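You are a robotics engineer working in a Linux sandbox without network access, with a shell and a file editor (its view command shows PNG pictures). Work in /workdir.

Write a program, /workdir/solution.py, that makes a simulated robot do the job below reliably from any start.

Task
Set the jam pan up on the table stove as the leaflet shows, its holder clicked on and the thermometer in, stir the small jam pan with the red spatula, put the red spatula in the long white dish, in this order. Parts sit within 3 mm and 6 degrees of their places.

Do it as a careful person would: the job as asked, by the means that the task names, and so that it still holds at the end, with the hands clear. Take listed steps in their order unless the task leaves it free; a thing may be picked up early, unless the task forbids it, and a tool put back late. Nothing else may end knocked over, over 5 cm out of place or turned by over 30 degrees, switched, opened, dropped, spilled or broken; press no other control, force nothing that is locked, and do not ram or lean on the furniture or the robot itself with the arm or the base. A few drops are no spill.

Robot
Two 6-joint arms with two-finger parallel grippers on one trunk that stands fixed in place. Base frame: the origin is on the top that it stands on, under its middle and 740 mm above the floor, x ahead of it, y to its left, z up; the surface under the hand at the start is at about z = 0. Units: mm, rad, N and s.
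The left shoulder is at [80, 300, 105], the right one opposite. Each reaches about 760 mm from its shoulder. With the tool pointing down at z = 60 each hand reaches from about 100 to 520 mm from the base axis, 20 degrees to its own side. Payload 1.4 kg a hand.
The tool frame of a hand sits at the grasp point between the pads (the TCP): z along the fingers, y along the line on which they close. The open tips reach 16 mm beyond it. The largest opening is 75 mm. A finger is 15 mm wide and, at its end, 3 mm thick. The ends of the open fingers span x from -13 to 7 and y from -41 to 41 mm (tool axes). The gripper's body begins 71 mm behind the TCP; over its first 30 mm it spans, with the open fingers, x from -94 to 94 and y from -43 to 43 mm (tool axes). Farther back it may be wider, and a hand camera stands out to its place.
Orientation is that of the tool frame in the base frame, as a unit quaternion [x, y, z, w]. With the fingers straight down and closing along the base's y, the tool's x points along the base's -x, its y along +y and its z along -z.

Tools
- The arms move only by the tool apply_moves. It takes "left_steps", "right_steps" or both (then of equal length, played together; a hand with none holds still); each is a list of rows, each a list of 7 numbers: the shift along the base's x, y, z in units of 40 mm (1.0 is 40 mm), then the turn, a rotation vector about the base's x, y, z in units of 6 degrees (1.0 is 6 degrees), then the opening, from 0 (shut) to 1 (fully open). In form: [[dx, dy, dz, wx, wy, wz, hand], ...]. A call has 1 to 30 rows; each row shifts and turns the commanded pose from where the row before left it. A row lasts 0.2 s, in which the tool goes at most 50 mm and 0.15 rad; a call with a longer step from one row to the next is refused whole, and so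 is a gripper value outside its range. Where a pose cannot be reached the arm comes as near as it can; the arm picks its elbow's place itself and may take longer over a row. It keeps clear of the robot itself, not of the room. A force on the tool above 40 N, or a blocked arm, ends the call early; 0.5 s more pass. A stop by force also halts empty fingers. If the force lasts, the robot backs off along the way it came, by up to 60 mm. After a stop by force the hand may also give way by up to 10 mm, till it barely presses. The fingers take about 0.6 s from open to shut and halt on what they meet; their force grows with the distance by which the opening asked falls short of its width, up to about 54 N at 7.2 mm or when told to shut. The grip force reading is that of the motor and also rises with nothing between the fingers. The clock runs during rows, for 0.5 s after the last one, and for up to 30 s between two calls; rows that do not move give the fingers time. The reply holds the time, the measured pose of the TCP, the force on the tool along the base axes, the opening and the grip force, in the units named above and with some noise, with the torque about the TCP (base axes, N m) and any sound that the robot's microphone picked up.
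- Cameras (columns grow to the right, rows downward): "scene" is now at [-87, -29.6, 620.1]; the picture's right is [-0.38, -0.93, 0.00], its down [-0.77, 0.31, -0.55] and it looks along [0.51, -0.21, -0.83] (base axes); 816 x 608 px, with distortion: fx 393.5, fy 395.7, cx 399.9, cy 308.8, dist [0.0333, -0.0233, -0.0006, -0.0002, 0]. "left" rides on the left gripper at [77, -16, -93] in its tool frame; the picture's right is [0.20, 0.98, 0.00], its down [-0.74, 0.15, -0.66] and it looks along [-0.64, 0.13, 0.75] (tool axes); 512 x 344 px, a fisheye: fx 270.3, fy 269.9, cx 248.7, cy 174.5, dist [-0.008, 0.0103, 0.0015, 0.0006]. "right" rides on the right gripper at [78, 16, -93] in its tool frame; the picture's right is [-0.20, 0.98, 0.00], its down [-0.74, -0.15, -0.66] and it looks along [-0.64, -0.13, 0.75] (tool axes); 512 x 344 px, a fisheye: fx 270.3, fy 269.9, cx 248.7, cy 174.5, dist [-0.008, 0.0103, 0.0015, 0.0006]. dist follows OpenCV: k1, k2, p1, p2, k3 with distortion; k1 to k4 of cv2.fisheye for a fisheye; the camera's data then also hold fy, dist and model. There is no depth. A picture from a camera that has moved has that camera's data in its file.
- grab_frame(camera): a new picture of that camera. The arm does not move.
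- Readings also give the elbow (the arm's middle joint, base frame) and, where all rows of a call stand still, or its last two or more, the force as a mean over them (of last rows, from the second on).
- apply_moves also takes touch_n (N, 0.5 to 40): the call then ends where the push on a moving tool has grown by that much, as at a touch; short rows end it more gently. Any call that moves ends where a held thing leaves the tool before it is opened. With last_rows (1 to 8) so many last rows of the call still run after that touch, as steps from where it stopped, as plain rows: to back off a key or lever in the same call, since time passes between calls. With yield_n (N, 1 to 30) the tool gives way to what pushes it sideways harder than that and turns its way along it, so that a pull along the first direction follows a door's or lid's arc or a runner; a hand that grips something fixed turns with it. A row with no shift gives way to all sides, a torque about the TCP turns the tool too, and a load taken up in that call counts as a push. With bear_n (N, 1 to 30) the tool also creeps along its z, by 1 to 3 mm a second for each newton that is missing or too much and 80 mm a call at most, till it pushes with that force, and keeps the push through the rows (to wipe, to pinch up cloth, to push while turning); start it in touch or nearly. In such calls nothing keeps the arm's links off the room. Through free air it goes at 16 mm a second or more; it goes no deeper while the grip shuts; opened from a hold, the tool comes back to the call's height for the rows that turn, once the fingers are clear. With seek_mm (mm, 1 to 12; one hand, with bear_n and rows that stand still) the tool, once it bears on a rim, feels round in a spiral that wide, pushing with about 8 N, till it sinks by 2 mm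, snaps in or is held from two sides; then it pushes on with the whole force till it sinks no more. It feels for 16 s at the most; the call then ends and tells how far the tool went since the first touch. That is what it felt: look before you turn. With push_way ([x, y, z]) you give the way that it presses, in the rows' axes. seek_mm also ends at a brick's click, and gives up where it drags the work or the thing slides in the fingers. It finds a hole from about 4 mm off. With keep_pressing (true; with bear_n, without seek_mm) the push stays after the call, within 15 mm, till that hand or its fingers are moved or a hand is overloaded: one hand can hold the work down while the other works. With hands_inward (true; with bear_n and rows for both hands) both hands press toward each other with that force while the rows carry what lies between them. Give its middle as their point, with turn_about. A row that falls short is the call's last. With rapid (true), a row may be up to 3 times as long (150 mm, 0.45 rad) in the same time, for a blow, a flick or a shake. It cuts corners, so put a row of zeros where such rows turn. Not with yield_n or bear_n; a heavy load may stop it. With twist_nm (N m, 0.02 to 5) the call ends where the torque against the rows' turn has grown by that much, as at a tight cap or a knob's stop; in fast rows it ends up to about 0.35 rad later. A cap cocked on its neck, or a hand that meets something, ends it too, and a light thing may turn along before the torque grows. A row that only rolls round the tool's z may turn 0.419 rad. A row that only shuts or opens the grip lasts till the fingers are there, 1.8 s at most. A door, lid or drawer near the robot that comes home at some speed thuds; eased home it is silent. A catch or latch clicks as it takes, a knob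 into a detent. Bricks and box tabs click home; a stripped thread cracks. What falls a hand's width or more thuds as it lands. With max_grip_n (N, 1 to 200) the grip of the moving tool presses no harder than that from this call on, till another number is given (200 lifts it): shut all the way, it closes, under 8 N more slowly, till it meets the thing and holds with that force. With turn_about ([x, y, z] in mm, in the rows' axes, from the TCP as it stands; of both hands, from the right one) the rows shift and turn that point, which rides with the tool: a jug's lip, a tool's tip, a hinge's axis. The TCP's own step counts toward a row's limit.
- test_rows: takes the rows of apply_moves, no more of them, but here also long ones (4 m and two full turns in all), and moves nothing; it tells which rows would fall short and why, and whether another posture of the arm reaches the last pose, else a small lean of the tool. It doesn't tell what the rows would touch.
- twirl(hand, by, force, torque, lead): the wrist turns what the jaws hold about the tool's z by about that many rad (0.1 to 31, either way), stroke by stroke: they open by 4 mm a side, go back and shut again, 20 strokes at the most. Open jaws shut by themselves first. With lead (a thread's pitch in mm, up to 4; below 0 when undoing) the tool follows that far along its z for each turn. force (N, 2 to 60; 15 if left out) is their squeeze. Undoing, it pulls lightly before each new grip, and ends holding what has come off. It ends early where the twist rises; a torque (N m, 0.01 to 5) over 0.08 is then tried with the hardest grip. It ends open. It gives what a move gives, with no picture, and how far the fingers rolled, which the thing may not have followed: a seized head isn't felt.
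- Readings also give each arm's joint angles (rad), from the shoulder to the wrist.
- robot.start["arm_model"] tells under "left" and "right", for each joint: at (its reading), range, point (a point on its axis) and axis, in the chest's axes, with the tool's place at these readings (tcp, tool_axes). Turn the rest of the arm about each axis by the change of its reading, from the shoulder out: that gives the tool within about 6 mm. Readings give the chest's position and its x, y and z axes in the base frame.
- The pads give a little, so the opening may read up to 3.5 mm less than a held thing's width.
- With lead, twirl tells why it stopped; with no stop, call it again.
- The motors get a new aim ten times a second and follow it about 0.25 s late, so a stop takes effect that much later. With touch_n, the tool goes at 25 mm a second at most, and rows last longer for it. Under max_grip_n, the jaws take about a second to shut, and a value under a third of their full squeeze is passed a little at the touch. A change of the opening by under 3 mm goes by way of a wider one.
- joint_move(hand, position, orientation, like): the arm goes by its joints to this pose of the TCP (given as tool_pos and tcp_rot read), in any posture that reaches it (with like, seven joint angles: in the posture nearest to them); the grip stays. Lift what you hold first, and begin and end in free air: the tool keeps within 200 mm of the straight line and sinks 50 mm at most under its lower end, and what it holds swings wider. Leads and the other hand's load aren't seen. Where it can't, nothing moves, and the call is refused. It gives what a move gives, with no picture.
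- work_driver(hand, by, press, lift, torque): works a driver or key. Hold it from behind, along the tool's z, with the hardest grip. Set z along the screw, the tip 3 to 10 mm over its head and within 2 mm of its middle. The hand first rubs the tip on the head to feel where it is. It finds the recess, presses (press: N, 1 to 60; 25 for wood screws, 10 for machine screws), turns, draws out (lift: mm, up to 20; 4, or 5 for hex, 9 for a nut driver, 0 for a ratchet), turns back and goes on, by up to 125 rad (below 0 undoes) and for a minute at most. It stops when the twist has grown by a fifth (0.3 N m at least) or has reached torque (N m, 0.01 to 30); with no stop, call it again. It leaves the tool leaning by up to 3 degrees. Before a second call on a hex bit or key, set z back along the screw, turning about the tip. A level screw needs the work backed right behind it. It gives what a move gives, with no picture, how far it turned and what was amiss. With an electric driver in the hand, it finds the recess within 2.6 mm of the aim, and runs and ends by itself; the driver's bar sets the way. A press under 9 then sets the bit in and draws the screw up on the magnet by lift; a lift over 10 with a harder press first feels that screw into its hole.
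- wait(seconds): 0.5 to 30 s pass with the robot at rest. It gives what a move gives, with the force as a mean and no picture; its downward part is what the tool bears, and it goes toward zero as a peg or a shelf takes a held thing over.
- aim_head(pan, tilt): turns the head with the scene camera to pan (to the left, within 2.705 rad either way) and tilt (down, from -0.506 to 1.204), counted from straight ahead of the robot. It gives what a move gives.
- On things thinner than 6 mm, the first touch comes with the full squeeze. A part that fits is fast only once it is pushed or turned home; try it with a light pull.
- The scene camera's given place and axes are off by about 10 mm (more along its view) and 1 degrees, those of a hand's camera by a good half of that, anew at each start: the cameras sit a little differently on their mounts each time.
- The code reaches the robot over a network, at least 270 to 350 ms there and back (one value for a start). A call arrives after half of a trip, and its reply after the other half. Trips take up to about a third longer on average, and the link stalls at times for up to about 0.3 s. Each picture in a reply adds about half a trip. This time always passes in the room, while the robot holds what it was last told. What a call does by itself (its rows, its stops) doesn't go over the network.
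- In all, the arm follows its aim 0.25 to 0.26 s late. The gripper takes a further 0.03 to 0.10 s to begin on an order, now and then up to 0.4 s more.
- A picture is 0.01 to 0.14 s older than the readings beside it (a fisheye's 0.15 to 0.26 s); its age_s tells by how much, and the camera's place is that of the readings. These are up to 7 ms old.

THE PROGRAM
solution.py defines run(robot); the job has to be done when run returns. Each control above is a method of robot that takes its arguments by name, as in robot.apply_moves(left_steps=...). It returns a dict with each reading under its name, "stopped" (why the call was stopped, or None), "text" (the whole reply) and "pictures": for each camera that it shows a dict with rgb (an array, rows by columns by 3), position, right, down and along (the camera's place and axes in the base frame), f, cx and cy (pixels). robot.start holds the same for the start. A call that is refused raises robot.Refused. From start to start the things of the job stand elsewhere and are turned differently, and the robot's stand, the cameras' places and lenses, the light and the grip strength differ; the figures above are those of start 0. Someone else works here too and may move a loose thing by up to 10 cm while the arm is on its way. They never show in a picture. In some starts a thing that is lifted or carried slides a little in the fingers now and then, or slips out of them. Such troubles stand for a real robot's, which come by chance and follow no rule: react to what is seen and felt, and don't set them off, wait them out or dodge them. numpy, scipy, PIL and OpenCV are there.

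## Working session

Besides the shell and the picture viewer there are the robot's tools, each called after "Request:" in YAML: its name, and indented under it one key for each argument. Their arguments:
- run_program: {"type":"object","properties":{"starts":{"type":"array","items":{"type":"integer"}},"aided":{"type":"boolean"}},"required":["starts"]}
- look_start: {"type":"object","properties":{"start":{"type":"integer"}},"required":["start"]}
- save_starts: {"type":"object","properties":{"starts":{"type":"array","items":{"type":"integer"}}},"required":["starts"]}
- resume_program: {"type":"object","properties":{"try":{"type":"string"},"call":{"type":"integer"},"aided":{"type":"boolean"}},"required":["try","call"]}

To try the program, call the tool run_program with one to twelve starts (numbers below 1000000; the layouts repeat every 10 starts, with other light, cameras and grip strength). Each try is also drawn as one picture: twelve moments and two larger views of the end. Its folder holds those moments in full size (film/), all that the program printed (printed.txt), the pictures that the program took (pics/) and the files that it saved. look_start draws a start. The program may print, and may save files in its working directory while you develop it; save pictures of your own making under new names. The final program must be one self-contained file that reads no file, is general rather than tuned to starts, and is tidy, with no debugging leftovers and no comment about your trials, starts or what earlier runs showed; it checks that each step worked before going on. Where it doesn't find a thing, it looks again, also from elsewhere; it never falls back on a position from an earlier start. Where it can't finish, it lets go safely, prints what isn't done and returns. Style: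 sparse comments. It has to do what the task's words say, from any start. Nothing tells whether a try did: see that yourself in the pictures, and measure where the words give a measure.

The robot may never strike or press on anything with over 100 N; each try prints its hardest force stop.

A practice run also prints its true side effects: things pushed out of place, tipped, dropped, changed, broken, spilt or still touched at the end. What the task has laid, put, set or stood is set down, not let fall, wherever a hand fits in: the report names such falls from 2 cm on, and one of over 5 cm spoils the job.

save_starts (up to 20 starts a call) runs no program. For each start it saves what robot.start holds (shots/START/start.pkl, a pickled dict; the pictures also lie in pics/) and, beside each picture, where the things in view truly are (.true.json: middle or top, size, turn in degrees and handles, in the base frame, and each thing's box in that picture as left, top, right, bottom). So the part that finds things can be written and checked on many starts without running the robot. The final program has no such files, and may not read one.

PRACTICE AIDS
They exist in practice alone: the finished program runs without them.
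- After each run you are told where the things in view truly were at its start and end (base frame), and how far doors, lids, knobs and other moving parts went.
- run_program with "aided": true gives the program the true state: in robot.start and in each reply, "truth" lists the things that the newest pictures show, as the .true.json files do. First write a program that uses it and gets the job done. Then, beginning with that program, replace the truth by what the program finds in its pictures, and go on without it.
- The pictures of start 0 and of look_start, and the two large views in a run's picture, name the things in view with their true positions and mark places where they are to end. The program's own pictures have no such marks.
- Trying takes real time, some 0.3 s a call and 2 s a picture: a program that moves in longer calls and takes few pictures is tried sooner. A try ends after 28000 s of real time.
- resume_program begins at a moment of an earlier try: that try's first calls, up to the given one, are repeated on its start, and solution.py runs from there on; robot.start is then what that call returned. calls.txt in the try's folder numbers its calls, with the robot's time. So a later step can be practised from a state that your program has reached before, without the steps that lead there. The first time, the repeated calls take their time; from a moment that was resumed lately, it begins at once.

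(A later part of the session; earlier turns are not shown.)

```bash
cd /workdir; cat src/p2_parts.py; cat src/p5_plan.py
```

```text
# Shapes

class Mesh:
    """Closed triangle pieces, each with a paint, and the edges that a camera can see on them."""

    def __init__(self, *pieces):
        tris, ends, normals, paints, areas = [], [], [], [], Counter()
        for V, F, paint in pieces:
            V, where = np.unique(np.round(V, 4), axis=0, return_inverse=True)
            F = where.ravel()[F]
            N = np.cross(V[F[:, 1]] - V[F[:, 0]], V[F[:, 2]] - V[F[:, 0]])
            F, N = F[norm(N, axis=1) > 1e-6], N[norm(N, axis=1) > 1e-6]
            if np.sum(N * V[F[:, 0]]) < 0:
                F, N = F[:, ::-1], -N
            E = np.sort(np.concatenate([F[:, [0, 1]], F[:, [1, 2]], F[:, [2, 0]]]), axis=1)
            order = np.lexsort(E.T)
            E, N = E[order], unit(np.tile(N, (3, 1)))[order]
            i = np.flatnonzero((E[1:] == E[:-1]).all(1) & (np.sum(N[1:] * N[:-1], 1) < 0.9999))
            tris.append(V[F])
            ends.append(V[E[i]])
            normals.append(np.stack([N[i], N[i + 1]], 1))
            paints += [paint] * len(i)
            areas[paint] += norm(np.cross(*np.diff(V[F.T], axis=0)), axis=1).sum()
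        self.tris, self.ends, self.normals = np.concatenate(tris), np.concatenate(ends), np.concatenate(normals)
        self.paints = np.array(paints)
        self.coats = [paint for paint, area in areas.items() if area > 0.1 * sum(areas.values())]
        self.sharp = np.sum(self.normals[:, 0] * self.normals[:, 1], 1) < 0.6
        self.corners = np.unique(self.ends.reshape(-1, 3), axis=0)
        self.middle = (self.corners.min(0) + self.corners.max(0)) / 2
        self.radius = norm(self.corners - self.middle, axis=1).max()
        dense = np.concatenate(np.linspace(self.ends[:, 0], self.ends[:, 1], 12))
        self.skin = dense[np.unique(dense // (self.radius / 5), axis=0, return_index=True)[1]]

    def edge_points(self, eye, spacing, most):
        """Points, directions, outward normals (zero on creases) and paints of the edges that face the eye."""
        a, b = self.ends[:, 0], self.ends[:, 1]
        front = np.einsum("ijk,ik->ij", self.normals, eye - a) > 0
        rim = front[:, 0] != front[:, 1]
        i = np.flatnonzero(rim | (self.sharp & front.all(1)))
        seen = norm(unit(a[i] - eye) - unit(b[i] - eye), axis=1)
        seen /= max(spacing, seen.sum() / most)
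        total = np.r_[0, np.cumsum(seen)]
        at = np.arange(0.5, total[-1])
        k = np.searchsorted(total, at) - 1
        part, i = (at - total[k]) / seen[k], i[k]
        return (a[i] + part[:, None] * (b[i] - a[i]), unit(b[i] - a[i]), self.normals[i].sum(1) * rim[i, None],
                self.paints[i])


def loft(sections, paint, closed=False):
    S = np.asarray(sections, float)
    n, m = S.shape[:2]
    i, j = np.meshgrid(np.arange(n if closed else n - 1), np.arange(m), indexing="ij")
    a, b, c, d = (((i + di) % n * m + (j + dj) % m).ravel() for di, dj in ((0, 0), (0, 1), (1, 1), (1, 0)))
    F = [np.c_[a, b, c], np.c_[a, c, d]]
    if not closed:
        k = np.arange(1, m - 1)
        F += [np.c_[0 * k, k + 1, k], np.c_[0 * k, k, k + 1] + (n - 1) * m]
    return S.reshape(-1, 3), np.concatenate(F), paint


def lathe(profile, paint, n=48):
    return loft([[(r * np.cos(a), r * np.sin(a), z) for r, z in profile] for a in circle(n)], paint, True)


def slab(x0, x1, y0, y1, z):
    return [(x0, y0, z), (x1, y0, z), (x1, y1, z), (x0, y1, z)]


def box(x0, x1, y0, y1, z0, z1, paint):
    return loft([slab(x0, x1, y0, y1, z) for z in (z0, z1)], paint)


def rounded(hx, hy, r, z, n=4):
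    return [((hx - r) * sx + r * np.cos(a), (hy - r) * sy + r * np.sin(a), z)
            for k, (sx, sy) in enumerate(((1, 1), (-1, 1), (-1, -1), (1, -1)))
            for a in (k + np.linspace(0, 1, n)) * PI / 2]


def placed(piece, T):
    return xf(T, piece[0]), piece[1], piece[2]


def stove_mesh():
    top = 55.8
    body = [rounded(119.2 - inset, 119.2 - inset, 6 - inset, z)
            for inset, z in ((0, 10), (0, 49.4), (1.5, 52.9), (5, 54.4))]
    return Mesh(loft(body, "cream"), box(-110.6, 110.6, -110.6, 110.6, 40, top, "steel"),
                placed(lathe([(88.4, 57.7), (89.3, 60.7), (88.95, 59.2)], "steel", 32), turn(UP, PI / 32)),
                lathe([(0, top), (9.4, top), (9.4, top + 6.7), (8.4, top + 9.3), (0, top + 9.3)], "steel", 24),
                placed(lathe([(0, top), (2.2, top), (2.2, 68.5), (1, 72.5), (0, 72.5)], "white", 10), shift(0, -24.9)),
                placed(lathe([(0, 0), (13, 0), (12.6, 11), (0, 11)], "black", 20),
                       shift(72.5, -120.5, 29) @ turn(X_AXIS, PI / 2)))


def crown_mesh():
    gap = np.arcsin(5.9 / 28.8)
    arc = [(28.8 * np.sin(a), -28.8 * np.cos(a)) for a in np.linspace(gap, 2 * PI - gap, 37)]
    inner = [(10.5 * np.sin(a), -10.5 * np.cos(a)) for a in np.r_[0, 0.3, np.linspace(0.62, 2 * PI - 0.62, 39), -0.3]]
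    outer = [(0, -20.2), (3, -20.2), (5.9, -20.2), *arc, (-5.9, -20.2), (-3, -20.2)]
    return Mesh(loft([[(*i, 0), (*o, 0), (*o, 16.2), (*i, 16.2)] for o, i in zip(outer, inner)], "brass", True))


def support_mesh():
    prong = loft([[(a, -2.9, low), (a, 2.9, low), (b, 2.9, high), (b, -2.9, high)]
                  for a, low, b, high in ((82.4, 3, 86.5, 3), (82.4, 29, 86.5, 35.4), (36.5, 29, 36.5, 35.4))], "black")
    tip = loft([slab(79.9, 86.5, -2.9, 2.9, 35.4), slab(85.2, 86.5, -2.9, 2.9, 42.9)], "black")
    return Mesh(lathe([(80.7, 0), (88.2, 0), (88.2, 7.8), (80.7, 7.8)], "black"),
                *(placed(piece, T) for T in turn(UP, circle(4)) for piece in (prong, tip)))


def pan_mesh():
    path = np.array([(72, -29.1), (99.9, -23.6), (104.1, -21.4), (105.9, -17.6)])
    path = np.r_[path, path[::-1] * [1, -1]]
    ways = unit(np.diff(path, axis=0))
    ways = unit(np.r_[ways[:1], ways[1:] + ways[:-1], ways[-1:]])
    handle = loft([[(x + 4.2 * np.cos(a) * v, y - 4.2 * np.cos(a) * u, 68.2 + 4.2 * np.sin(a)) for a in circle(10)]
                   for (x, y), (u, v) in zip(path, ways)], "purple")
    wall = [(0, 0), (68, 0.3), (73.4, 1.8), (76, 4.2), (76.8, 7.5), (77.6, 75), (75.2, 75), (73, 10), (66, 4), (0, 4)]
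    bead = [(76.3 + 1.5 * np.cos(a), 75 + 1.5 * np.sin(a)) for a in circle(8)]
    rib = lathe([(0, 53), (2.8, 54), (2.8, 73.5), (0, 74.5)], "red", 10)
    return Mesh(lathe(wall, "purple"), lathe(bead, "purple"), handle, placed(handle, turn(UP, PI)),
                *(placed(rib, shift(x, 80, 0.6)) for x in (-12.7, 12.7)))


def holder_mesh():
    half = np.array([((9.1, -14.1), (9.1, -11.3)), ((17.9, -14.1), (15, -11.3)), ((17.9, 1.7), (15, -1.4))])
    sleeve = [[(*a, 0.3), (*b, 0.3), (*b, 28.1), (*a, 28.1)] for a, b in np.r_[half, half[::-1] * [-1, 1]]]
    clip = [[(-9, *a), (9, *a), (9, *b), (-9, *b)]
            for a, b in (((2, 16.8), (2, 32.2)), ((9.4, 16.8), (13.6, 32.2)), ((12.1, 2.2), (13.6, 2.2)))]
    return Mesh(loft(sleeve, "red"), loft(clip, "red"))


def thermometer_mesh():
    blade = [slab(-w, w, -t, t, z) for w, t, z in ((8.4, 1.5, 0), (14, 3.3, 10.8), (14, 3.3, 180))]
    return Mesh(loft(blade, "steel"), box(-11.6, 11.6, -3.6, 3.6, 12, 162.5, "white"),
                box(-14.6, 14.6, -5.5, 5.5, 168.5, 205, "black"))


def spatula_mesh():
    def ovals(*sizes):
        return [[(w * np.cos(a), t * np.sin(a), z) for a in circle(12)] for w, t, z in sizes]
    return Mesh(loft(ovals((19.4, 1, 0), (25.4, 1.5, 7), (26.4, 3, 58.4), (12.3, 5, 79.8)), "red"),
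                loft(ovals((9.8, 4.3, 70), (9.8, 4.3, 243), (4.2, 3.1, 250)), "white"))


def dish_mesh():
    return Mesh(loft([rounded(141, 41, 25, 0, 7), rounded(145, 45, 29, 15, 7)], "white"))


def finger_mesh(side):
    def section(z):
        inner, outer, back = 0.0447 * (14.8 - z) - 0.08, finger_thickness(z), finger_back(z)
        return [(x, side * y, z) for x, y in ((6.97, inner), (6.9, outer), (back + 2, outer * 0.6), (back, inner))]
    return Mesh(loft([section(z) for z in (14.8, -11.8, -53.3, -75)], "black"))


def lid_mesh():
    profile = [(0, 0), (9, 0), (9, 6.1), (25.6, 6.1), (26.6, 7.1), (26.6, 13.3), (25.6, 14.3), (0, 15.7)]
    return Mesh(lathe(profile, "black", 36))


BOARD, PLATE, DISH_FLOOR = 10.0, 55.8, 4.0
ROLLED = [Y_AXIS, X_AXIS, (1, 1, 0), (-1, 1, 0)]
# symmetry: the turns in which a body looks the same; stand: how high it is propped up on its board;
# slack: how far its height and tilt may differ from that (mm, degrees); clarity: the score of a true fit;
# bottoms: the sides on which it can lie.
Part = namedtuple("Part", "mesh symmetry stand slack clarity bottoms", defaults=[[-UP]])
PARTS = {
    "stove": Part(stove_mesh(), 4, 10, (0.5, 0.15), 0.32),
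    "pan": Part(pan_mesh(), 2, 0, (1.5, 0.7), 0.42),
    "support": Part(support_mesh(), 4, 0, (1.5, 1), 0.48),
    "spatula": Part(spatula_mesh(), 1, 12, (4, 1.5), 0.55, ROLLED),
    "lid": Part(lid_mesh(), 36, 1.5, (2, 2), 0.72),
    "dish": Part(dish_mesh(), 2, 0, (0.5, 0.2), 0.5),
    "thermometer": Part(thermometer_mesh(), 1, 11.5, (4, 1.5), 0.4, ROLLED),
    "crown": Part(crown_mesh(), 36, 0, (1.5, 1), 0.42),
    "holder": Part(holder_mesh(), 1, 13, (4, 4), 0.37,
                   [-UP, Y_AXIS, -Y_AXIS, (0, -1, 4), (4, 3, 0), (-4, 3, 0), X_AXIS, -X_AXIS])}
LONG = ("thermometer", "spatula")
MESH = {name: part.mesh for name, part in PARTS.items()}
FINGERS = {1: finger_mesh(1), -1: finger_mesh(-1)}
PALM = Mesh(box(-80, 14, -75, 75, -130, -58, "black"))


def rests(name):
    """The poses in which a thing can lie on the plane z = 0."""
    bottoms = unit(np.array(PARTS[name].bottoms))
    T = pose(rot(unit(np.cross(UP, bottoms)) * np.arccos(-bottoms[:, 2:])))
    return shift(z=-xf(T, MESH[name].corners)[..., 2].min(1)) @ T


# Planning

class Trouble(Exception):
    """Something did not go as planned."""


class Lost(Trouble):
    """A thing has to be looked for anew."""

    def __init__(self, name, why="is not where it was"):
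        super().__init__(f"the {name} {why}")
        self.name = name


def block(x0, x1, y0, y1, z0, z1):
    def distance(P):
        d = np.maximum([x0, y0, z0] - P, P - [x1, y1, z1])
        return norm(d.clip(0), axis=-1) + np.minimum(d.max(-1), 0)
    return distance


def tube(r0, r1, z0, z1):
    section = block(r0 or -r1, r1, -999, 999, z0, z1)
    return lambda P: section(np.stack([np.hypot(P[..., 0], P[..., 1]), 0 * P[..., 1], P[..., 2]], -1))


def around(count, solid):
    return [lambda P, R=R: solid(P @ R) for R in rot(np.outer(circle(count), UP))]


SOLIDS = {
    "stove": [block(-121, 121, -121, 121, 0, PLATE), block(59, 86, -132, -120, 16, 42), tube(0, 10, 0, 65),
              block(-3, 3, -28, -22, 0, 72)],
    "crown": [tube(0, 28, 0, 16)], "lid": [tube(0, 27, 0, 16)],
    "support": [tube(81, 88, 0, 8), *around(4, block(36, 87, -3, 3, 29, 35)), *around(4, block(81, 87, -3, 3, 0, 43))],
    "pan": [tube(73, 77, 0, 75), tube(0, 75, 0, 40), *around(2, block(75, 110, -33, 33, 63, 72)),
            block(-16, 16, 76, 82, 53, 74)],
    "holder": [block(-18, 18, -14, 2, 0, 28), block(-9, 9, 2, 14, 2, 32)],
    "thermometer": [block(-14, 14, -5, 5, 0, 205)],
    "spatula": [block(-26, 26, -3, 3, 0, 75), block(-9, 9, -4, 4, 75, 250)],
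    "dish": [block(-145, 145, -45, 45, 0, DISH_FLOOR), *around(2, block(-145, 145, 41, 45, 0, 15)),
             *around(2, block(138, 145, -45, 45, 0, 15))]}

# What the things are propped up on where they lie at first.
PROPS = {"lid": [tube(0, 11, -2, 4)], "holder": [block(-21, 21, 4, 8, -14, 15)],
         "thermometer": [block(-25, 25, 6, 30, z - 4, z + 4) for z in (31, 152)],
         "spatula": [block(-25, 25, 6, 30, z - 4, z + 4) for z in (39, 183)]}


def gap_to(name, P):
    return np.min([solid(P) for solid in SOLIDS[name]], 0)


Grip = namedtuple("Grip", "grasps costs widths final opening force weight")
Places = namedtuple("Places", "poses costs sweep slant", defaults=[0.55])
BACK_OFF = shift(z=-45)
FEET = np.array([(60, 300, 40, 60), (60, -300, 40, 60)])
Pinch = namedtuple("Pinch", "spots tilts depths width aside final", defaults=[0, True])


def make_grip(name, force, weight, *kinds):
    """Tool poses on a thing. Each kind has spots (y along the closing line, z toward the upright hand),
    tilts in degrees, depths of the fingertips below the spot, the width between the fingers, how far aside they go,
    and whether it serves for fitting the thing or only for turning it over."""
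    grasps, costs, widths, final = map(np.array, zip(*[
        (spot @ turn(UP, flip) @ shift(kind.aside) @ turn(Y_AXIS, PI - tilt) @ shift(depth / 7, 0, depth - 15),
         1.5 * np.sin(tilt) ** 2 + 2 * (depth != kind.depths[0]) + rank, kind.width, kind.final)
        for rank, kind in enumerate(Pinch(*kind) for kind in kinds)
        for spot, flip, tilt, depth in product(kind.spots, circle(2), np.radians(kind.tilts), kind.depths)]))
    palm = xf_balls(grasps, np.r_[palm_balls("left"), palm_balls("right")])
    free = (gap_to(name, palm[..., :3]) - palm[..., 3]).min(1) > 4
    return Grip(grasps[free], costs[free], widths[free], final[free], min(widths.max() + 20, 75), force, weight)


ACROSS, FLAT = turn(UP, PI / 2), turn(Y_AXIS, PI / 2)
BETWEEN_HANDLES = turn(UP, np.radians([-38, 38, *range(135, 226, 15)]))
GRIPS = {name: make_grip(name, *rest) for name, *rest in (
    ("crown", 30, 2.4, (turn(UP, np.radians(range(30, 151, 15))) @ shift(z=10), [-15, 0, 15, 28], [6], 57.6)),
    ("lid", 25, 0.9, (turn(UP, circle(12)[:6]) @ shift(z=12), [0, 14, 26], [3.5], 52.8)),
    ("support", 200, 2.6, (turn(UP, circle(4)) @ shift(54, 0, 32), [-15, 0, 15, 30], [13], 5.8)),
    ("pan", 200, 6.2, (BETWEEN_HANDLES @ shift(0, 76, 62) @ turn(X_AXIS, -2 * DEG), [0, 10, 20, 30], [15], 3.1)),
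    ("holder", 200, 0, ([shift(0, -5.5, 24) @ ACROSS], range(-20, 51, 10), [4], 35.8),
     ([shift(z=25)], [10, 20, 30], [3], 27.7, -8),
     ([shift(0, -6, 14) @ ACROSS], range(0, 360, 15), [2], 35.8, 0, False),
     (shift([-14, 14], -7, 14) @ turn(X_AXIS, PI / 2), range(-100, 101, 20), [4], 27.8, 0, False)),
    ("thermometer", 25, 0.5, (shift(z=[75, 120, 187]) @ ACROSS @ FLAT, range(0, 360, 10), [10, 3], 28.7),
     (shift(z=[120, 160, 187]) @ FLAT, range(0, 360, 10), [14], 10)),
    ("spatula", 200, 0.4, (shift(z=[130, 230]) @ ACROSS @ FLAT, range(0, 360, 15), [10, 3], 19.6),
     (shift(z=[130, 230]) @ FLAT, range(0, 360, 15), [14], 8.6)))}


def lifted(*heights):
    return shift(z=np.array(heights, float))


class Planner:
    """Knows what is in the way, and chooses grasps, routes and lookouts."""

    def __init__(self, world):
        self.world, self.first, self.meetings, self.variety = world, {}, {}, 0.0
        self.failures = {name: np.zeros(len(grip.grasps)) for name, grip in GRIPS.items()}
        self.unknown = np.ones(TABLE.shape[:2], np.uint8)
        self.height, self.room = np.full(TABLE.shape[:2], 115.0), [tube(0, 45, 0, 900)]

    def cells(self, P):
        return np.clip((P[:, :2] - TABLE[0, 0]) / GRAIN, 0, np.array(TABLE.shape[:2]) - 1).astype(np.int32)

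    def footprint(self, name):
        return cv2.convexHull(self.cells(xf(self.world[name], MESH[name].skin))[:, ::-1].copy())
< truncated lines 302-303 >
...self):
        """Takes all that lies away from the job's things for clutter, and what lies beyond them for walls."""
        world, spots = self.world, []
        for name in world.things():
            spots += [xf(T, MESH[name].skin) for T in (world[name], self.first.setdefault(name, world[name]))]
            if not world.holder_of(name):
                cv2.fillConvexPoly(self.unknown, self.footprint(name), 0)
        spots, dish = np.concatenate(spots), np.full(3, np.inf)
        self.unknown[TABLE[..., 0] < spots[:, 0].min() + 30] = 0
        self.height = np.clip(1.6 * (GRAIN * cv2.distanceTransform(self.unknown, cv2.DIST_L2, 3) - 25), BOARD, 115)
        if "dish" in world.local:
            dish = world.middle("dish")
            cv2.fillConvexPoly(self.height, self.footprint("dish"), 0)
        for name in world.fallen:
            floor = min(xf(world[name], MESH[name].skin)[:, 2].min() - 3, BOARD)
            cv2.polylines(self.height, [self.footprint(name)], True, floor, 30)
        low, high, far = min(spots[:, 1].min(), -270) - 140, max(spots[:, 1].max(), 270) + 140, spots[:, 0].max()
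        self.room[1:] = [
            lambda P: -block(-165 - 25 * self.variety, far + 100, low, high, -999, 660)(P),
            lambda P: np.maximum(0.8 * (far - 80 - P[:, 0]) + 0.6 * P[:, 2], 155 - np.abs(P[:, 1] - dish[1]))]

    def clearance(self, balls, without=()):
        """How far sets of balls stay from the room and from the things."""
        P = balls[..., :3].reshape(-1, 3)
        gap = np.min([P[:, 2] - self.height[tuple(self.cells(P).T)]] + [solid(P) for solid in self.room], 0)
        bodies = [(name, self.world[name], SOLIDS[name]) for name in set(self.world.things()) - set(without)]
        for name, T, solids in bodies + [(name, T, PROPS.get(name, [])) for name, T in self.first.items()]:
            near = np.flatnonzero(norm(P - xf(T, MESH[name].middle), axis=1) < MESH[name].radius + 90)
            if len(near):
                Q = xf(inv(T), P[near])
                gap[near] = np.min([gap[near]] + [solid(Q) for solid in solids], 0)
        return (gap.reshape(balls.shape[:-1]) - balls[..., 3] * 1.15).min(-1)

    def carried(self, hand):
        """Balls in the tool's frame that cover its fingers and what they hold."""
        world = self.world
        skins = [xf(inv(world[hand]) @ world[name], MESH[name].skin) for name in world.riders(hand)]
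        return np.concatenate([finger_balls(world.opening[hand])] + [dots(skin) for skin in skins])

    def freedom(self, hand, other_postures=()):
        """A function that tells how far postures keep an arm and its load from everything else."""
        world, other, carried = self.world, OTHER[hand], self.carried(hand)
        other_postures = np.array([world.posture(other), *other_postures])
        neighbour = np.concatenate(world.balls(other, other_postures, self.carried(other)))

        def gaps(q):
            balls = world.balls(hand, q, carried)
            return np.min([self.clearance(balls[:, 3:], world.riders(hand)), ball_gap(balls, neighbour) - 22,
                           ball_gap(balls[:, 13:], balls[:, :8]) - 8, ball_gap(balls[:, 13:], FEET)], 0)
        return gaps

    def within_limits(self, hand, q):
        offset = self.world.values[hand + " joints"]
        return np.clip(q, Q_LOW + offset + 0.04, Q_HIGH + offset - 0.04)

    def route(self, hand, goal):
        """Postures between which an arm can go straight to a goal; a pan stays level."""
        world, start, gaps = self.world, self.world.posture(hand), self.freedom(hand)
        level = world.local["pan"] if "pan" in world.riders(hand) else None
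        ends = np.array([start, goal])
        end_gaps, end_spots = gaps(ends), world.tool(hand, ends)[:, :3, 3]

        def risk(q):
            T = world.tool(hand, q)
            wanted = np.minimum(end_gaps - 2 + 0.25 * norm(T[:, None, :3, 3] - end_spots, axis=2), 25).min(1)
            short = wanted - gaps(q)
            if level is not None:
                short = np.maximum(short, 3 * (np.arccos((T @ level)[:, 2, 2].clip(-1, 1)) / DEG - 7))
            return np.where(short > np.maximum(0.7 * wanted, 3), np.inf, short.clip(0) / 30)

        for count in (0, 40, 150, 400):
            T = world.tool(hand, start + RANDOM.random((count + 1, 1)) * (goal - start))
            offsets = RANDOM.normal(size=(count + 1, 3)) * count ** 0.5 * [6, 6, 4] + [-20, 0, 50]
            if level is None:
                vias = world.reach(hand, pose(p=offsets) @ T)[0] + RANDOM.normal(size=(count + 1, 6)) * count / 1500
            else:
                T = T @ level
                T = pose(p=T[:, :3, 3] + offsets) @ turn(UP, heading(T) + RANDOM.normal(0, 0.2, count + 1))
                vias = world.reach(hand, T @ inv(level))[0]
            vias = self.within_limits(hand, vias)
            nodes = np.r_[ends, vias[np.isfinite(risk(vias))][:count]]
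            lengths = norm((nodes[:, None] - nodes) * [1, 1, 1, 0.6, 0.5, 0.4], axis=2) + 0.05
            costs, checked = lengths.copy(), set()
            for _ in range(20 + count):
                totals, before = dijkstra(costs, indices=1, return_predecessors=True)
                if totals[0] > lengths[0, 1] + 0.02 + count / 30:
                    break
                path = [0]
                while path[-1] != 1:
                    path.append(before[path[-1]])
                legs = set(zip(path, path[1:])) - checked
                if not legs:
                    return nodes[path[1:]]
                for i, j in legs:
                    costs[i, j] = costs[j, i] = lengths[i, j] + risk(
                        np.linspace(nodes[i], nodes[j], int(lengths[i, j] / 0.03) + 2)[1:-1]).sum()
                    checked |= {(i, j), (j, i)}
        raise Trouble(f"the {hand} arm finds no free way")

    def refuge(self, hand, other_postures=()):
        """A folded posture well clear of the things and of the other arm's coming postures."""
        q = self.within_limits(hand, DEG * RANDOM.normal([-15, -25, 95, 70, 90, 0], [35, 18, 18, 15, 15, 20], (250, 6)))
        gaps = self.freedom(hand, other_postures)(q)
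        return q[np.argmin(norm(q - self.world.posture(hand), axis=1) - gaps.clip(None, 45) / 5)]

    def lookout(self, hand, point, across, least, room, other_postures):
        """A free posture from which the hand's camera sees a point, looking square to the direction across."""
        world, other, count = self.world, OTHER[hand], 60000
        u, v = RANDOM.uniform(-1.5, 1.5, (2, count))
        rays = unit(RANDOM.normal([0, 0, -0.9], [1, 1, 0.4], (count, 3)))
        eyes = point - least * RANDOM.uniform(1.1, 1.8, (count, 1)) * rays
        right = unit(np.cross(rays, RANDOM.normal(size=(count, 3))))
        axes = np.stack([right, np.cross(rays, right), rays], -1) @ rot(np.c_[0.17 * v - 0.28, 0.5 * u, 0 * u])
        q, margin = world.reach(hand, pose(axes, eyes) @ inv(world.local[hand + " camera"]))
        costs = (norm(eyes - point, axis=1) / 100 + 0.3 * norm(q - world.posture(hand), axis=1)
                 + 4 * (unit(rays * [1, 1, 0]) @ across) ** 2 + 5 * (rays[:, 2] + 0.6) ** 2
                 + u * u + v * v + 8 * np.hypot(u, v).clip(1))
        best = np.flatnonzero((margin > 0.12) & (np.abs(q[:, 0]) < 1.8) & (np.hypot(u, v) < 1.6))
        best = best[np.argsort(costs[best])]
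        gaps, later_gaps = self.freedom(hand), self.freedom(hand, other_postures)
        screen, ignored = world.balls(other, world.posture(other)), [*world.riders(other), "thermometer"]
        for k in np.array_split(best, len(best) // 30 + 1):
            sight = dots(np.linspace(point - 60 * rays[k], eyes[k], 12, axis=1))
            clear = np.minimum(ball_gap(sight, screen) - 15, self.clearance(sight, ignored))
            free = (gaps(q[k]) > room) & (later_gaps(q[k]) > -12) & (clear > 5)
            if free.any():
                return q[k[free.argmax()]]
        return self.refuge(hand, other_postures)

    def grasp_costs(self, hand, name, places, grasps, play=20):
        """How awkward it is to take or leave a thing at each place with each grasp."""
        world = self.world
        tools = (places.poses[:, None] @ grasps)[:, :, None]
        q, margin = world.reach(hand, np.concatenate([tools @ BACK_OFF, places.sweep @ tools], 2))
        margin = margin.min(2)
        costs, widths = np.full(margin.shape, np.inf), GRIPS[name].widths[:len(grasps)]
        usable = (margin > 0.02 - 0.02 * self.variety) & (np.abs(tools[:, :, 0, 2, 1]) <= places.slant)
        shoulder = np.array([(80, -300 * SIDE[hand], z, 85) for z in (40, 130)])
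        for width in set(widths):
            ok = usable & (widths == width)
            balls = world.balls(hand, q[ok], finger_balls(min(width + play, 75)))[:, :, 3:]
            gap = np.min([self.clearance(balls, [name, *world.riders(name)]).min(1),
                          ball_gap(balls[:, 0, 10:25], balls[:, 0, :5]) - 8, ball_gap(balls[:, 1], shoulder)], 0)
            strain = 0.12 / margin[ok].clip(0.015) + 5 / (gap.clip(-1) + 2) - (gap + 1).clip(None, 0)
            costs[ok] = np.where(gap > -1 - 1.5 * self.variety, strain, np.inf)
        return costs + np.reshape(places.costs, (-1, 1))

    def jaws(self, name, k):
        """The opening for a grasp; narrower where a thing has fallen close to others."""
        world, grip = self.world, GRIPS[name]
        openings = np.minimum(grip.widths[k] + np.array([22, 16, 12, 9] if name in world.fallen else [22]), 75)
        tools = lifted(4, 8, 12) @ world[name] @ grip.grasps[k]
        gaps = [self.clearance(xf_balls(tools, finger_balls(opening)), [name]).min() for opening in openings]
        return openings[np.argmax(np.minimum(gaps, 3) + openings / 10)]

    def table_stops(self, name):
        """Free places on the boards at which a thing can be set down for a new grasp."""
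        if name in LONG:
            return Places(np.zeros((0, 4, 4)), 0, lifted(0))
        pan, support, crown = (self.first[other][:3, 3] for other in ("pan", "support", "crown"))
        spots = np.array([pan, 0.75 * pan + 0.25 * support, 0.45 * pan + 0.55 * support, crown]) * [1, 1, 0]
        poses = np.array([pose(p=spot + BOARD * UP) @ spin @ rest
                          for spot, spin, rest in product(spots, turn(UP, circle(24)), rests(name)[:4])])
        skins = xf_balls(shift(z=15) @ poses, dots(MESH[name].skin))
        return Places(poses[self.clearance(skins, [name]) > 12], 5, lifted(0, 40))

    def handovers(self, name):
        """The cost of passing a thing between each left and each right grasp, and where to do it."""
        if name not in self.meetings:
            count, grip = 400, GRIPS[name]
            poses = pose(Rotation.from_quat(RANDOM.normal(size=(count, 4))).as_matrix(),
                         RANDOM.uniform([220, -130, 180], [450, 130, 400], (count, 3))) @ pose(p=-MESH[name].middle)
            places = Places(poses[self.clearance(xf_balls(poses, dots(MESH[name].skin)), [name]) > 40], 2, lifted(0), 1)
            left, right = (np.float32(self.grasp_costs(hand, name, places, grip.grasps)) for hand in SIDE)
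            bodies = [xf_balls(grip.grasps, np.r_[palm_balls(hand), finger_balls(grip.opening)[::3]]) for hand in SIDE]
            gap = np.array([ball_gap(body, bodies[1]) for body in bodies[0]])
            best = np.array([(column[:, None] + right).argmin(0) for column in left.T])
            costs = np.take_along_axis(left.T, best, 1) + np.take_along_axis(right, best, 0)
            self.meetings[name] = np.where(gap > 25, costs + 40 / gap.clip(25), np.inf), places.poses[best]
        return self.meetings[name]

    def plan(self, name, goal, afterwards=None):
        """The next step toward a goal: its kind, the hand, the index of its grasp or place, and the place."""
        world, grip, holder = self.world, GRIPS[name], self.world.holder_of(name)
        grasps, entry, steps = {hand: grip.grasps.copy() for hand in SIDE}, {}, {}
        held = norm((grip.grasps - inv(world.local[name])) * [1, 1, 1, 0.02], axis=(1, 2)).argmin()
        choice = grip.costs + 2 * self.failures[name] + self.variety * RANDOM.random(len(grip.costs))
        gripper = np.r_[palm_balls("left"), finger_balls(grip.opening)]
        for rider in world.riders(name):
            body = xf_balls(inv(world[rider]) @ world[name] @ grip.grasps, gripper)
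            choice[(gap_to(rider, body[..., :3]) - body[..., 3]).min(1) < 10] = np.inf
        for hand in SIDE:
            entry[hand] = np.full(len(grip.grasps), np.inf)
            if hand == holder:
                entry[hand][held], grasps[hand][held] = 0, inv(world.local[name])
            elif not holder:
                way = norm(world.reach(hand, world[name] @ grip.grasps @ BACK_OFF)[0] - world.posture(hand), axis=1)
                here = Places(world[name][None], 0, lifted(0, 4, 8, 30))
                play, care = (9, 3) if name in world.fallen else (20, 1)
                entry[hand] = care * self.grasp_costs(hand, name, here, grip.grasps, play)[0]
                entry[hand] += choice + way.clip(0, 0.5)
            steps[hand] = {"finish": np.where(grip.final, self.grasp_costs(hand, name, goal, grasps[hand]), np.inf)}
            if afterwards:
                steps[hand]["finish"] += self.grasp_costs(hand, name, afterwards, grasps[hand]).min(0).clip(0, 15)

        def remaining(hand):
            return np.min([costs.min(0, initial=np.inf) for costs in steps[hand].values()], 0)

        if min((entry[hand] + remaining(hand)).min() for hand in SIDE) > 8:
            stops = self.table_stops(name)
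            at_stop = {hand: self.grasp_costs(hand, name, stops, grasps[hand]) for hand in SIDE}
            for _ in range(4):
                onward = {hand: remaining(hand) + choice for hand in SIDE}
                from_stop = np.min([(at_stop[hand] + onward[hand]).min(1) for hand in SIDE], 0)
                for hand in SIDE:
                    steps[hand]["rest"] = at_stop[hand] + from_stop[:, None]
                    if name in LONG:
                        passing = self.handovers(name)[0]
                        steps[hand]["pass"] = (passing.T if hand == "left" else passing) + onward[OTHER[hand]][:, None]
        hand = min(SIDE, key=lambda hand: (entry[hand] + remaining(hand)).min())
        totals = entry[hand] + remaining(hand)
        if np.isinf(totals.min()):
            raise Lost(name, "cannot be brought to its place with any grasp")
        if not holder:
            return "take", hand, totals.argmin(), None
        kind = min(steps[hand], key=lambda kind: steps[hand][kind][:, held].min(initial=np.inf))
        k = steps[hand][kind][:, held].argmin()
        if kind == "pass":
            return kind, hand, k, self.handovers(name)[1][(held, k) if hand == "left" else (k, held)]
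        return kind, hand, k, (stops if kind == "rest" else goal).poses[k]
```

```bash
cd /workdir; cat src/p6_move.py
```

```text
# Moving

FRICTION, FRICTION_PER_LOAD = np.radians([[0.48, 0.45, 0.52, 0.72, 0.82, 0.82], [0, 0.08, 0.08, 0.2, 0, 0]])
STIFFNESS = np.array([80, 75, 100, 9, 10, 10])
# This change of posture hardly moves the tool, so the least noise in the aim shows in it.
STRETCH = np.radians([0, 1, -2, 1, 0, 0])
EMPTY = 1.5
LEAST_STEP = np.radians([0.03, 0.04, 0.04, 0.06, 0.08, 0.15])


class Arm:
    """One arm. Its joints are soft and sticky, so each is led by learnt shares of offset, friction and load."""

    def __init__(self, robot, world, hand, arms):
        self.robot, self.world, self.hand, self.arms = robot, world, hand, arms
        self.aim, self.jaws = fk(hand, world.q[hand]), 75.0
        self.lead = np.tile([0.0, 1, 1], (6, 1))
        self.doubt = np.diag(6 * [0.3 * DEG, 0.3, 0.3]) ** 2
        self.bearing = 0.0

    def play(self, aims, **options):
        """Sends a row of aims; tells whether the arm took them all."""
        rows = []
        for T in aims:
            step = np.r_[(T - self.aim)[:3, 3] / 40, six(T @ inv(self.aim))[3:] / (6 * DEG)]
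            parts = int(max(norm(step[:3]) / 1.24, norm(step[3:]) / 1.42)) + 1
            rows += [(step / parts).tolist() + [float(self.jaws / 75)]] * parts
            self.aim = T
        for first in range(0, len(rows), 30):
            try:
                reply = self.robot.apply_moves(**{self.hand + "_steps": rows[first:first + 30]}, **options)
            except self.robot.Refused:
                self.reset_aim()
                return False
            self.world.read(reply)
            if reply["stopped"]:
                for arm in self.arms.values():
                    arm.adopt_pose()
                raise Trouble(f"the {self.hand} arm {reply['stopped']}")
            if "out of reach" in reply["text"]:
                self.reset_aim()
                return False
            if "leant on" in reply["text"] and not options:
                self.reset_aim()
                raise Trouble(f"the {self.hand} arm touches something")
        return True

    def reset_aim(self):
        T = fk(self.hand, self.world.q[self.hand])
        with suppress(self.robot.Refused):
            self.world.read(self.robot.joint_move(hand=self.hand, position=T[:3, 3].tolist(),
                                                  orientation=Rotation.from_matrix(T[:3, :3]).as_quat().tolist()))
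        self.adopt_pose()

    def adopt_pose(self):
        self.aim = fk(self.hand, self.world.q[self.hand])
        self.doubt += np.diag(6 * [DEG, 0, 0]) ** 2

    def resistance(self, q, way):
        """For each joint: a unit offset, and the angles lost to friction and to the force on the hand's load."""
        world, riders = self.world, self.world.riders(self.hand)
        at = xf(world.local[riders[0]], MESH[riders[0]].middle)[0] if riders else np.zeros(3)
        load = torques(self.hand, q, [(6, self.bearing, at)])
        friction = FRICTION + FRICTION_PER_LOAD * np.abs(load + torques(self.hand, q, LINK_WEIGHTS))
        return np.c_[np.ones(6), friction * way, -load / STIFFNESS]

    def follow(self, path, pace=1.0, free=True):
        """Goes through postures and comes to rest on the last; free tells that nothing is touched."""
        world, hand = self.world, self.hand
        path = np.vstack([world.posture(hand), path])
        path = np.concatenate(np.linspace(path[:-1], path[1:], 5, axis=1))
        steps = np.diff(fk(hand, path), axis=0)
        effort = np.r_[0, np.max([norm(steps[:, :3, 3], axis=1) / 44, norm(steps[:, :3, :3], axis=(1, 2)) / 0.19,
                                  np.abs(np.diff(path, axis=0)).max(1) / 0.2], 0).cumsum()] / pace
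        calls = int(effort[-1] / 22) + 1
        count = int(effort[-1] / calls + min(effort[-1], 2)) + 1
        speeds = np.minimum(np.arange(1, count + 1), np.arange(count, 0, -1)).clip(0, 3)
        for call in range(calls):
            at = (call + speeds.cumsum() / speeds.sum()) * effort[-1] / calls
            self.drive(np.array([np.interp(at, effort, column) for column in path.T]).T, free)

    def drive(self, postures, free):
        world, hand = self.world, self.hand
        before, at, way, aims = world.q[hand], world.posture(hand), np.zeros(6), []
        for q in postures:
            going = np.abs(q - at) > LEAST_STEP
            way[going], at[going] = np.sign(q - at)[going], q[going]
            motors = at - world.bend(hand, at - world.bend(hand, at)) + BACKLASH * way
            motors = np.where(way == 0, before, motors)
            terms = self.resistance(q, way)
            aims.append(motors + np.sum(self.lead * terms, 1))
        aims = np.clip(aims + aims[-1:], Q_LOW + 0.005, Q_HIGH - 0.005)
        arrived = self.play(fk(hand, aims))
        if not arrived and np.abs(motors - world.q[hand]).max() > 0.15:
            raise Trouble(f"the {hand} arm falls short of its aim")
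        if world.riders(hand) and world.opening[hand] < EMPTY:
            raise Trouble(f"the {hand} hand has lost its load")
        if free and arrived:
            self.learn(motors - world.q[hand], terms, np.abs(motors - before).max())

    def learn(self, shortfall, terms, distance):
        self.doubt += np.diag(6 * [DEG, 1, 0.3]) ** 2 * (0.03 ** 2 + 0.12 ** 2 * min(distance / 0.4, 1))
        moved = terms[:, 1] != 0
        H = (np.eye(6)[:, :, None] * terms).reshape(6, 18)[moved]
        q = self.world.q[self.hand]
        waver = STRETCH[moved] * 0.4 / max(norm((fk(self.hand, q + STRETCH) - fk(self.hand, q))[:3, 3]), 1.5)
        noise = np.eye(len(H)) * (0.07 * DEG) ** 2 + np.outer(waver, waver)
        gain = self.doubt @ H.T @ np.linalg.inv(H @ self.doubt @ H.T + noise)
        self.lead += (gain @ shortfall[moved].clip(-2 * DEG, 2 * DEG)).reshape(6, 3)
        self.lead[:, 1:] = self.lead[:, 1:].clip(0.4, 2.5)
        self.doubt -= gain @ H @ self.doubt

    def held_back(self, T):
        """Whether something pushes the tool away from a pose."""
        offset = (self.world[self.hand] - T)[:3, 3]
        return norm(offset) > 4 and (self.world.force[self.hand] + self.bearing * UP) @ unit(offset) > 12

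    def nudge(self, T):
        """Makes a small correction, with a run-up that sets the sticking joints sliding."""
        self.drive(self.world.reach(self.hand, T)[0] - np.outer([0.8, 0.8, 0.8, 0.4, 0], STRETCH), True)

    def glide(self, T, pace=0.4, free=True):
        """Goes to a true tool pose in a straight line."""
        here = self.world[self.hand]
        path, margin = self.world.reach(self.hand, here @ twist(np.linspace(0, six(inv(here) @ T), 7)[1:]))
        if margin.min() < -0.2:
            raise Trouble(f"the {self.hand} arm does not reach")
        self.follow(path, pace, free)

    def grip(self, opening, force=200):
        self.jaws = opening
        self.play(4 * [self.aim], max_grip_n=force)
```

```bash
cd /workdir; head -n 330 src/p7_job.py
```

```text
# The job

CAMERAS = ("scene", *SIDE)
LANDMARKS = ("stove", "support", "pan")
SURVEY = np.radians([(-20, -18, 98, 80, 95, 20), (5, -10, 90, 80, 90, 0), (30, -18, 98, 80, 85, -20)])
# base: what a place is on; heights: the stages in which a thing goes down into it, below 0 till it is down;
# aim: how near it has to be before that; play: how far aside and how much higher it may come to rest;
# stride: how far aside it is aimed anew where it doesn't go in; weights: what each axis counts in aiming.
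Seat = namedtuple("Seat", "base poses heights aim play stride weights", defaults=[1.2, (1, 1, 0.4)])
GROPING = np.array([(0, 0), (1, 0), (-1, 0), (0, 0.7), (0, -0.7), (2, 0), (-2, 0)])
SEATS = {
    "crown": Seat("stove", lifted(PLATE), (21, -2), 0.9, (3, 4)),
    "lid": Seat("crown", shift(z=10.2) @ turn(UP, circle(24)), (11, -1.5), 0.9, (2.6, 4.5)),
    "support": Seat("stove", shift(z=PLATE) @ turn(UP, circle(4) + PI / 4), (8, -2), 0.9, (1.5, 3.5)),
    "pan": Seat("stove", lifted(PLATE + 36.1), (10, -3), 0.9, (1.2, 3.5)),
    "holder": Seat("pan", shift(0, 67.8) @ lifted(59), (20, 7, -2), 0.8, (4, 7), 1.7),
    "thermometer": Seat("holder", shift(0, -6.35, -54.7) @ turn(UP, circle(2)), (90, 66, -1, -7, -13), 1.1, (5, 4),
                        weights=(0.6, 1.7, 0.4))}
UPRIGHT = shift(0, -2, 10) @ turn(UP, np.radians([*range(-30, 31, 10), *range(150, 211, 10)]))
ROUND = shift(31 * np.cos(circle(24)), 31 * np.sin(circle(24)))
LAID = np.array([turn(UP, way) @ turn(X_AXIS, (pitch - 90) * DEG) @ turn(UP, face + roll * DEG) @ shift(z=-125)
                 for way, pitch, face, roll in product((PI / 2, -PI / 2), (2, 4), (0, PI), range(-30, 31, 10))])
LAID_HEIGHTS = DISH_FLOOR + 1.5 - xf(LAID, MESH["spatula"].corners)[..., 2].min(1)
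LAID = shift(z=LAID_HEIGHTS) @ LAID


class Cook:
    def __init__(self, robot):
        self.robot, self.world = robot, World(robot.start)
        self.planner, self.lost, self.reversal_votes = Planner(self.world), set(), -np.inf
        self.arms = {}
        for hand in SIDE:
            self.arms[hand] = Arm(robot, self.world, hand, self.arms)

    def picture(self, camera):
        return self.robot.grab_frame(camera=camera)["pictures"][camera]

    def snap(self, camera):
        return self.world.shot(camera, self.picture(camera))

    def look(self, cameras, names):
        """Measures things in new pictures; gives those that were seen."""
        world, seen = self.world, set()
        for shot in map(self.snap, cameras):
            fits = world.observe(shot, names)
            if "holder" in fits and self.reversal_votes > -2:
                self.reversal_votes += reversal_vote(world, shot)
            if "crown" in fits and norm(fits["crown"].T[:3, 3]) < 260:
                world.attach("crown", world.parent["crown"], 0, 0, turn(UP, crown_twist(world, shot)))
            seen.update(fits)
        return seen

    def travel(self, hand, q):
        self.arms[hand].follow(self.planner.route(hand, q), 0.45 if "pan" in self.world.riders(hand) else 1)

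    def approach(self, hand, T):
        """Brings a hand to a pose; the other one makes room."""
        world, planner, other = self.world, self.planner, OTHER[hand]
        q = planner.within_limits(hand, world.reach(hand, T)[0])
        way = np.linspace(world.posture(hand), q, 7)[1:]
        if not world.riders(other) and planner.freedom(other, way)(world.posture(other)[None])[0] < 25:
            self.travel(other, planner.refuge(other, way))
        self.travel(hand, q)

    def watch(self, hand, point, distance, across, other_postures=()):
        """Turns an empty hand's camera on a point, if there is a way to do so."""
        if not self.world.riders(hand):
            self.arms[hand].jaws = 75
            for room in (24, 35, 50):
                try:
                    posture = self.planner.lookout(hand, point, across, distance, room, other_postures)
                    route = self.planner.route(hand, posture)
                except Trouble:
                    continue
                return self.arms[hand].follow(route)

    def sides(self, hand, point, distance, across=np.zeros(3), count=2, other_postures=()):
        """Shows a point to a hand's camera from one side after another."""
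        for _ in range(count):
            self.watch(hand, point, distance, across, other_postures)
            yield hand
            across = self.view_line(hand, point)

    def view_line(self, hand, point):
        return unit((point - self.world[hand + " camera"][:3, 3]) * [1, 1, 0])

    def survey(self):
        world, views = self.world, []
        for hand, arm in self.arms.items():
            arm.glide(shift(z=25) @ world[hand], free=False)
        for posture in SURVEY:
            for hand in SIDE:
                self.travel(hand, posture)
            views += [(camera, self.picture(camera), dict(world.q)) for camera in CAMERAS]
        for camera in CAMERAS:
            pictures = [picture for source, picture, _ in views if source == camera]
            world.gains[camera] = white_balance(pictures)
            if camera in SIDE:
                world.find_mount(camera, pictures)
        shots = [world.shot(*view) for view in views]
        for name in list(MESH)[:5]:
            locate(world, shots[::3], name)
        for shot in shots:
            world.observe(world.recall(shot))
        for name in MESH:
            if name not in world.local:
                locate(world, shots, name)
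        review(world, shots, MESH)
        self.planner.map_room()
        for name in MESH:
            if name not in world.local:
                self.search(name)

    def search(self, name):
        """Looks for a thing near where it was last and at first, then from other places and everywhere."""
        world, shots, former, spots, hunches = self.world, [], {}, [], []
        if name in self.planner.first:
            former[name] = world[name]
            spots = [xf(T, MESH[name].middle)[0] * [1, 1, 0] for T in (world[name], self.planner.first[name])]
            if name in SEATS and apart(world[name], self.place(name), MESH[name].skin) < 150:
                hunches.append(self.place(name))
            if name in GRIPS:
                world.drop(name)

        def examine(point, distance, near, *hunch):
            for hand in SIDE:
                spot = point if near else point * [1, SIDE[hand], 1]
                self.watch(hand, spot, distance, self.view_line(hand, spot) * bool(shots))
            shots[:] = shots[-3:] + [self.snap(camera) for camera in CAMERAS]
            return locate(world, shots, name, point if near else None, [*hunches, *hunch])

        sweep = [(380, aside, 0) for aside in (550, 300, 50, 450, 650, 150)]
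        for i, point in enumerate(2 * spots + sweep):
            score = examine(point + RANDOM.normal([0, 0, 50], 20), 220, i < 2 * len(spots))
            for _ in range(2):
                if 0 < score < 0.95:
                    score = examine(world.middle(name), 120 + MESH[name].radius, True, world[name])
            if score:
                break
        else:
            raise Trouble(f"the {name} is nowhere to be seen")
        if name == "holder" and former:
            self.reversal_votes = -0.5 * abs(world[name][2, 2])
        review(world, shots, [name], former)
        self.planner.map_room()

    def recover(self, trouble):
        """Gets the hands free after a mishap, and finds what has gone astray."""
        world, lost = self.world, self.lost
        if isinstance(trouble, Lost):
            lost.add(trouble.name)
        self.planner.meetings.clear()
        self.planner.variety += 0.5
        for hand, arm in self.arms.items():
            for name in world.riders(hand)[:1]:
                with suppress(Trouble):
                    arm.grip(0, GRIPS[name].force)
                if world.opening[hand] < EMPTY:
                    world.drop(name)
                    lost.add(name)
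                    self.release(hand, GRIPS[name].opening)
                elif name in lost:
                    world.loosen(name, 6, 12)
                    self.look([hand, "scene", OTHER[hand]], [name])
                    lost.remove(name)
        for name in [name for name in MESH if name in lost]:
            if world.parent[name]:
                self.search("stove")
            if not world.parent[name] or name not in self.inspect(name):
                self.search(name)
            lost.remove(name)

    def persist(self, step):
        self.planner.variety = 0.0
        for attempt in range(8):
            try:
                if attempt:
                    self.recover(last)
                return step()
            except Exception as trouble:
                last = trouble
        raise last

    def steer(self, hand, target, look, points, tolerance, metric=np.eye(3)):
        """Moves and looks by turns till points on the tool are where a target pose has them."""
        arm, start, lead = self.arms[hand], self.world[hand], self.arms[hand].lead.copy()

        def error():
            return apart(self.world[hand], target(), points, metric)

        for attempt, trial in product(range(5), range(4)):
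            if error() > 4:
                arm.glide(target())
                if arm.held_back(target()):
                    break
            elif error() > tolerance * (0.85 + 0.15 * (attempt + trial)):
                arm.nudge(target())
            if trial == 3:
                look()
                if error() < tolerance * (1.25 + 0.2 * attempt):
                    return
        arm.lead = lead
        arm.glide(start)
        raise Trouble(f"the {hand} hand does not get to its aim")

    def sight(self, names, cameras, helpers=()):
        """Looks with some cameras, and with the others too till all named things have been seen."""
        missing = set(names) - self.look(cameras, [*names, *helpers])
        for camera in CAMERAS:
            if missing and camera not in cameras:
                missing -= self.look([camera], [*names, *helpers])
        if missing:
            raise Lost(min(missing, key=names.index))

    def take(self, name, hand, k):
        world, arm, grip = self.world, self.arms[hand], GRIPS[name]
        giver, tips, floor = world.holder_of(name), np.array([(0, -20, 12), (0, 20, 12)]), -np.inf

        def look(close=False):
            before = target(0)
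            if close:
                self.look([hand], [name])
            else:
                self.sight([name], [hand])
            if apart(before, target(0), tips) > 12:
                arm.glide(world[hand] @ BACK_OFF)
                raise Trouble(f"the {name} has moved between the fingers")

        def target(back):
            T = world[name] @ grip.grasps[k] @ shift(z=-back)
            return shift(z=max(floor - T[2, 3], 0)) @ T

        arm.jaws = jaws = self.planner.jaws(name, k)
        self.approach(hand, target(55))
        self.sight([name], [hand], world.neighbours(name) if name in world.fallen else ())
        if apart(world[hand], target(55), tips) > 30:
            return
        self.planner.failures[name][k] += 1
        self.steer(hand, partial(target, 25), look, tips, 2.5)
        lead, metric = arm.lead.copy(), np.eye(3)
        if name in world.fallen:
            floor, metric = self.feel_down(name, hand, target(0)) + 1, np.diag([0.7, 0.7, 0.5])
        self.steer(hand, partial(target, 0), partial(look, True), tips, 1.2, metric)
        arm.lead = lead
        arm.grip(0, grip.force)
        if abs(world.opening[hand] + 0.5 - grip.widths[k]) > 4.5 or world.opening[hand] < EMPTY:
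            self.release(hand, jaws)
            raise Lost(name)
        self.planner.failures[name][k] -= 1
        world.attach(name, hand, 1.5, 2)
        world.fallen.discard(name)
        if giver:
            self.release(giver)
        else:
            lifts = lifted(*range(30, 130, 10))
            room = self.planner.clearance(xf_balls(lifts @ world[name], dots(MESH[name].skin)), world.riders(hand))
            arm.bearing = grip.weight
            arm.glide(lifts[np.argmax(room > 8)] @ world[hand], 0.3)
        world.loosen(name, 1, 2)
        self.sight([name], [hand])

    def feel_down(self, name, hand, T):
        """Lowers the fingers round a fallen thing, a little past a pose; gives the height at which they end."""
        world, arm = self.world, self.arms[hand]
        for aim, most in ((T @ shift(z=-11), 7), (shift(z=-4) @ T, 15)):
            arm.glide(aim, 0.3, False)
            if (world[hand] - aim)[2, 3] > most:
                arm.glide(T @ BACK_OFF)
                self.look([hand], [name, *world.neighbours(name)])
                raise Trouble(f"something is in the way beside the {name}")
        return world[hand][2, 3]

    def release(self, hand, opening=None):
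        arm = self.arms[hand]
        arm.bearing = 0
        arm.grip(opening or min(self.world.opening[hand] + 20, 75))
        ways = lifted(0, 0, 30, 45, 0, 0) @ self.world[hand] @ lifted(-45, -32, -20, 0, -18, -5)
        arm.glide(ways[self.world.reach(hand, ways)[1].clip(None, -0.03).argmax()])

    def put(self, name, hand, seat, k):
        """Sets a held thing down at a place on a base; where it doesn't go in, lifts it and aims anew."""
        world, arm, other, base, place = self.world, self.arms[hand], OTHER[hand], seat.base, seat.poses[k]
        heights = xf(place, MESH[name].skin)[:, 2]
        foot = MESH[name].skin[heights < heights.min() + 12]
        watched = base and name in ("pan", "holder", "thermometer")

        def look(wanted=()):
            if base == "dish":
                self.sight([base], [hand])
            elif not base:
                self.look([hand], [name])
            else:
                world.loosen(name, 0.2, 0.2)
                self.sight([*wanted, base], SIDE if watched else [hand], [name, *LANDMARKS])

        def size_up(degrees):
            world.loosen(name, 1, degrees)
            if not watched:
                return look([name])
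            self.look(["scene"], [name, base, *LANDMARKS])
            spot, descent = world.middle(base) + 25 * UP, world.reach(hand, lifted(0, rise / 2) @ target(0))[0]
            for _ in self.sides(other, spot, 150 + 0.8 * MESH[base].radius, world[base][:3, 0], other_postures=descent):
                look([name])

        def target(height):
            return shift(*drift + offset, height) @ world[base] @ place @ inv(world.local[name])

        drift, offset, rise, lowest, misses = np.zeros(2), np.zeros(2), seat.heights[0], -np.inf, 0
        self.approach(hand, target(rise + 15))
        world.clicked &= name != "holder"
        size_up(1)
        axes, eye = world[base][:3, :3], other if watched else hand
        doubtful = axes[:, 1] if name == "thermometer" else self.view_line(eye, world.middle(name))
        for attempt in range(len(GROPING)):
            offset = seat.stride * (GROPING[misses] @ [doubtful, np.cross(UP, doubtful)])[:2]
            self.steer(hand, partial(target, rise), look, xf(world.local[name], foot), seat.aim, axes * seat.weights)
            for height in seat.heights[1:]:
                arm.glide(target(max(height, lowest)), 0.25, False)
                world.loosen(name, 0.5, 0.5)
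                look()
                error = self.misfit(name, world[base] @ place)
                blocked = error[2] > (0.62 * height + 0.38 * rise if height > 0 else seat.play[1])
                if blocked == (height > 0):
                    break
            centred = norm(error[:2] - offset) < seat.play[0] * (1 + 0.2 * attempt)
            if centred and not blocked or name == "holder" and world.clicked:
                break
            if blocked:
                misses += 1
            elif name == "pan" and norm(error[:2]) > 2.5 and lowest < error[2] - 2.5:
```

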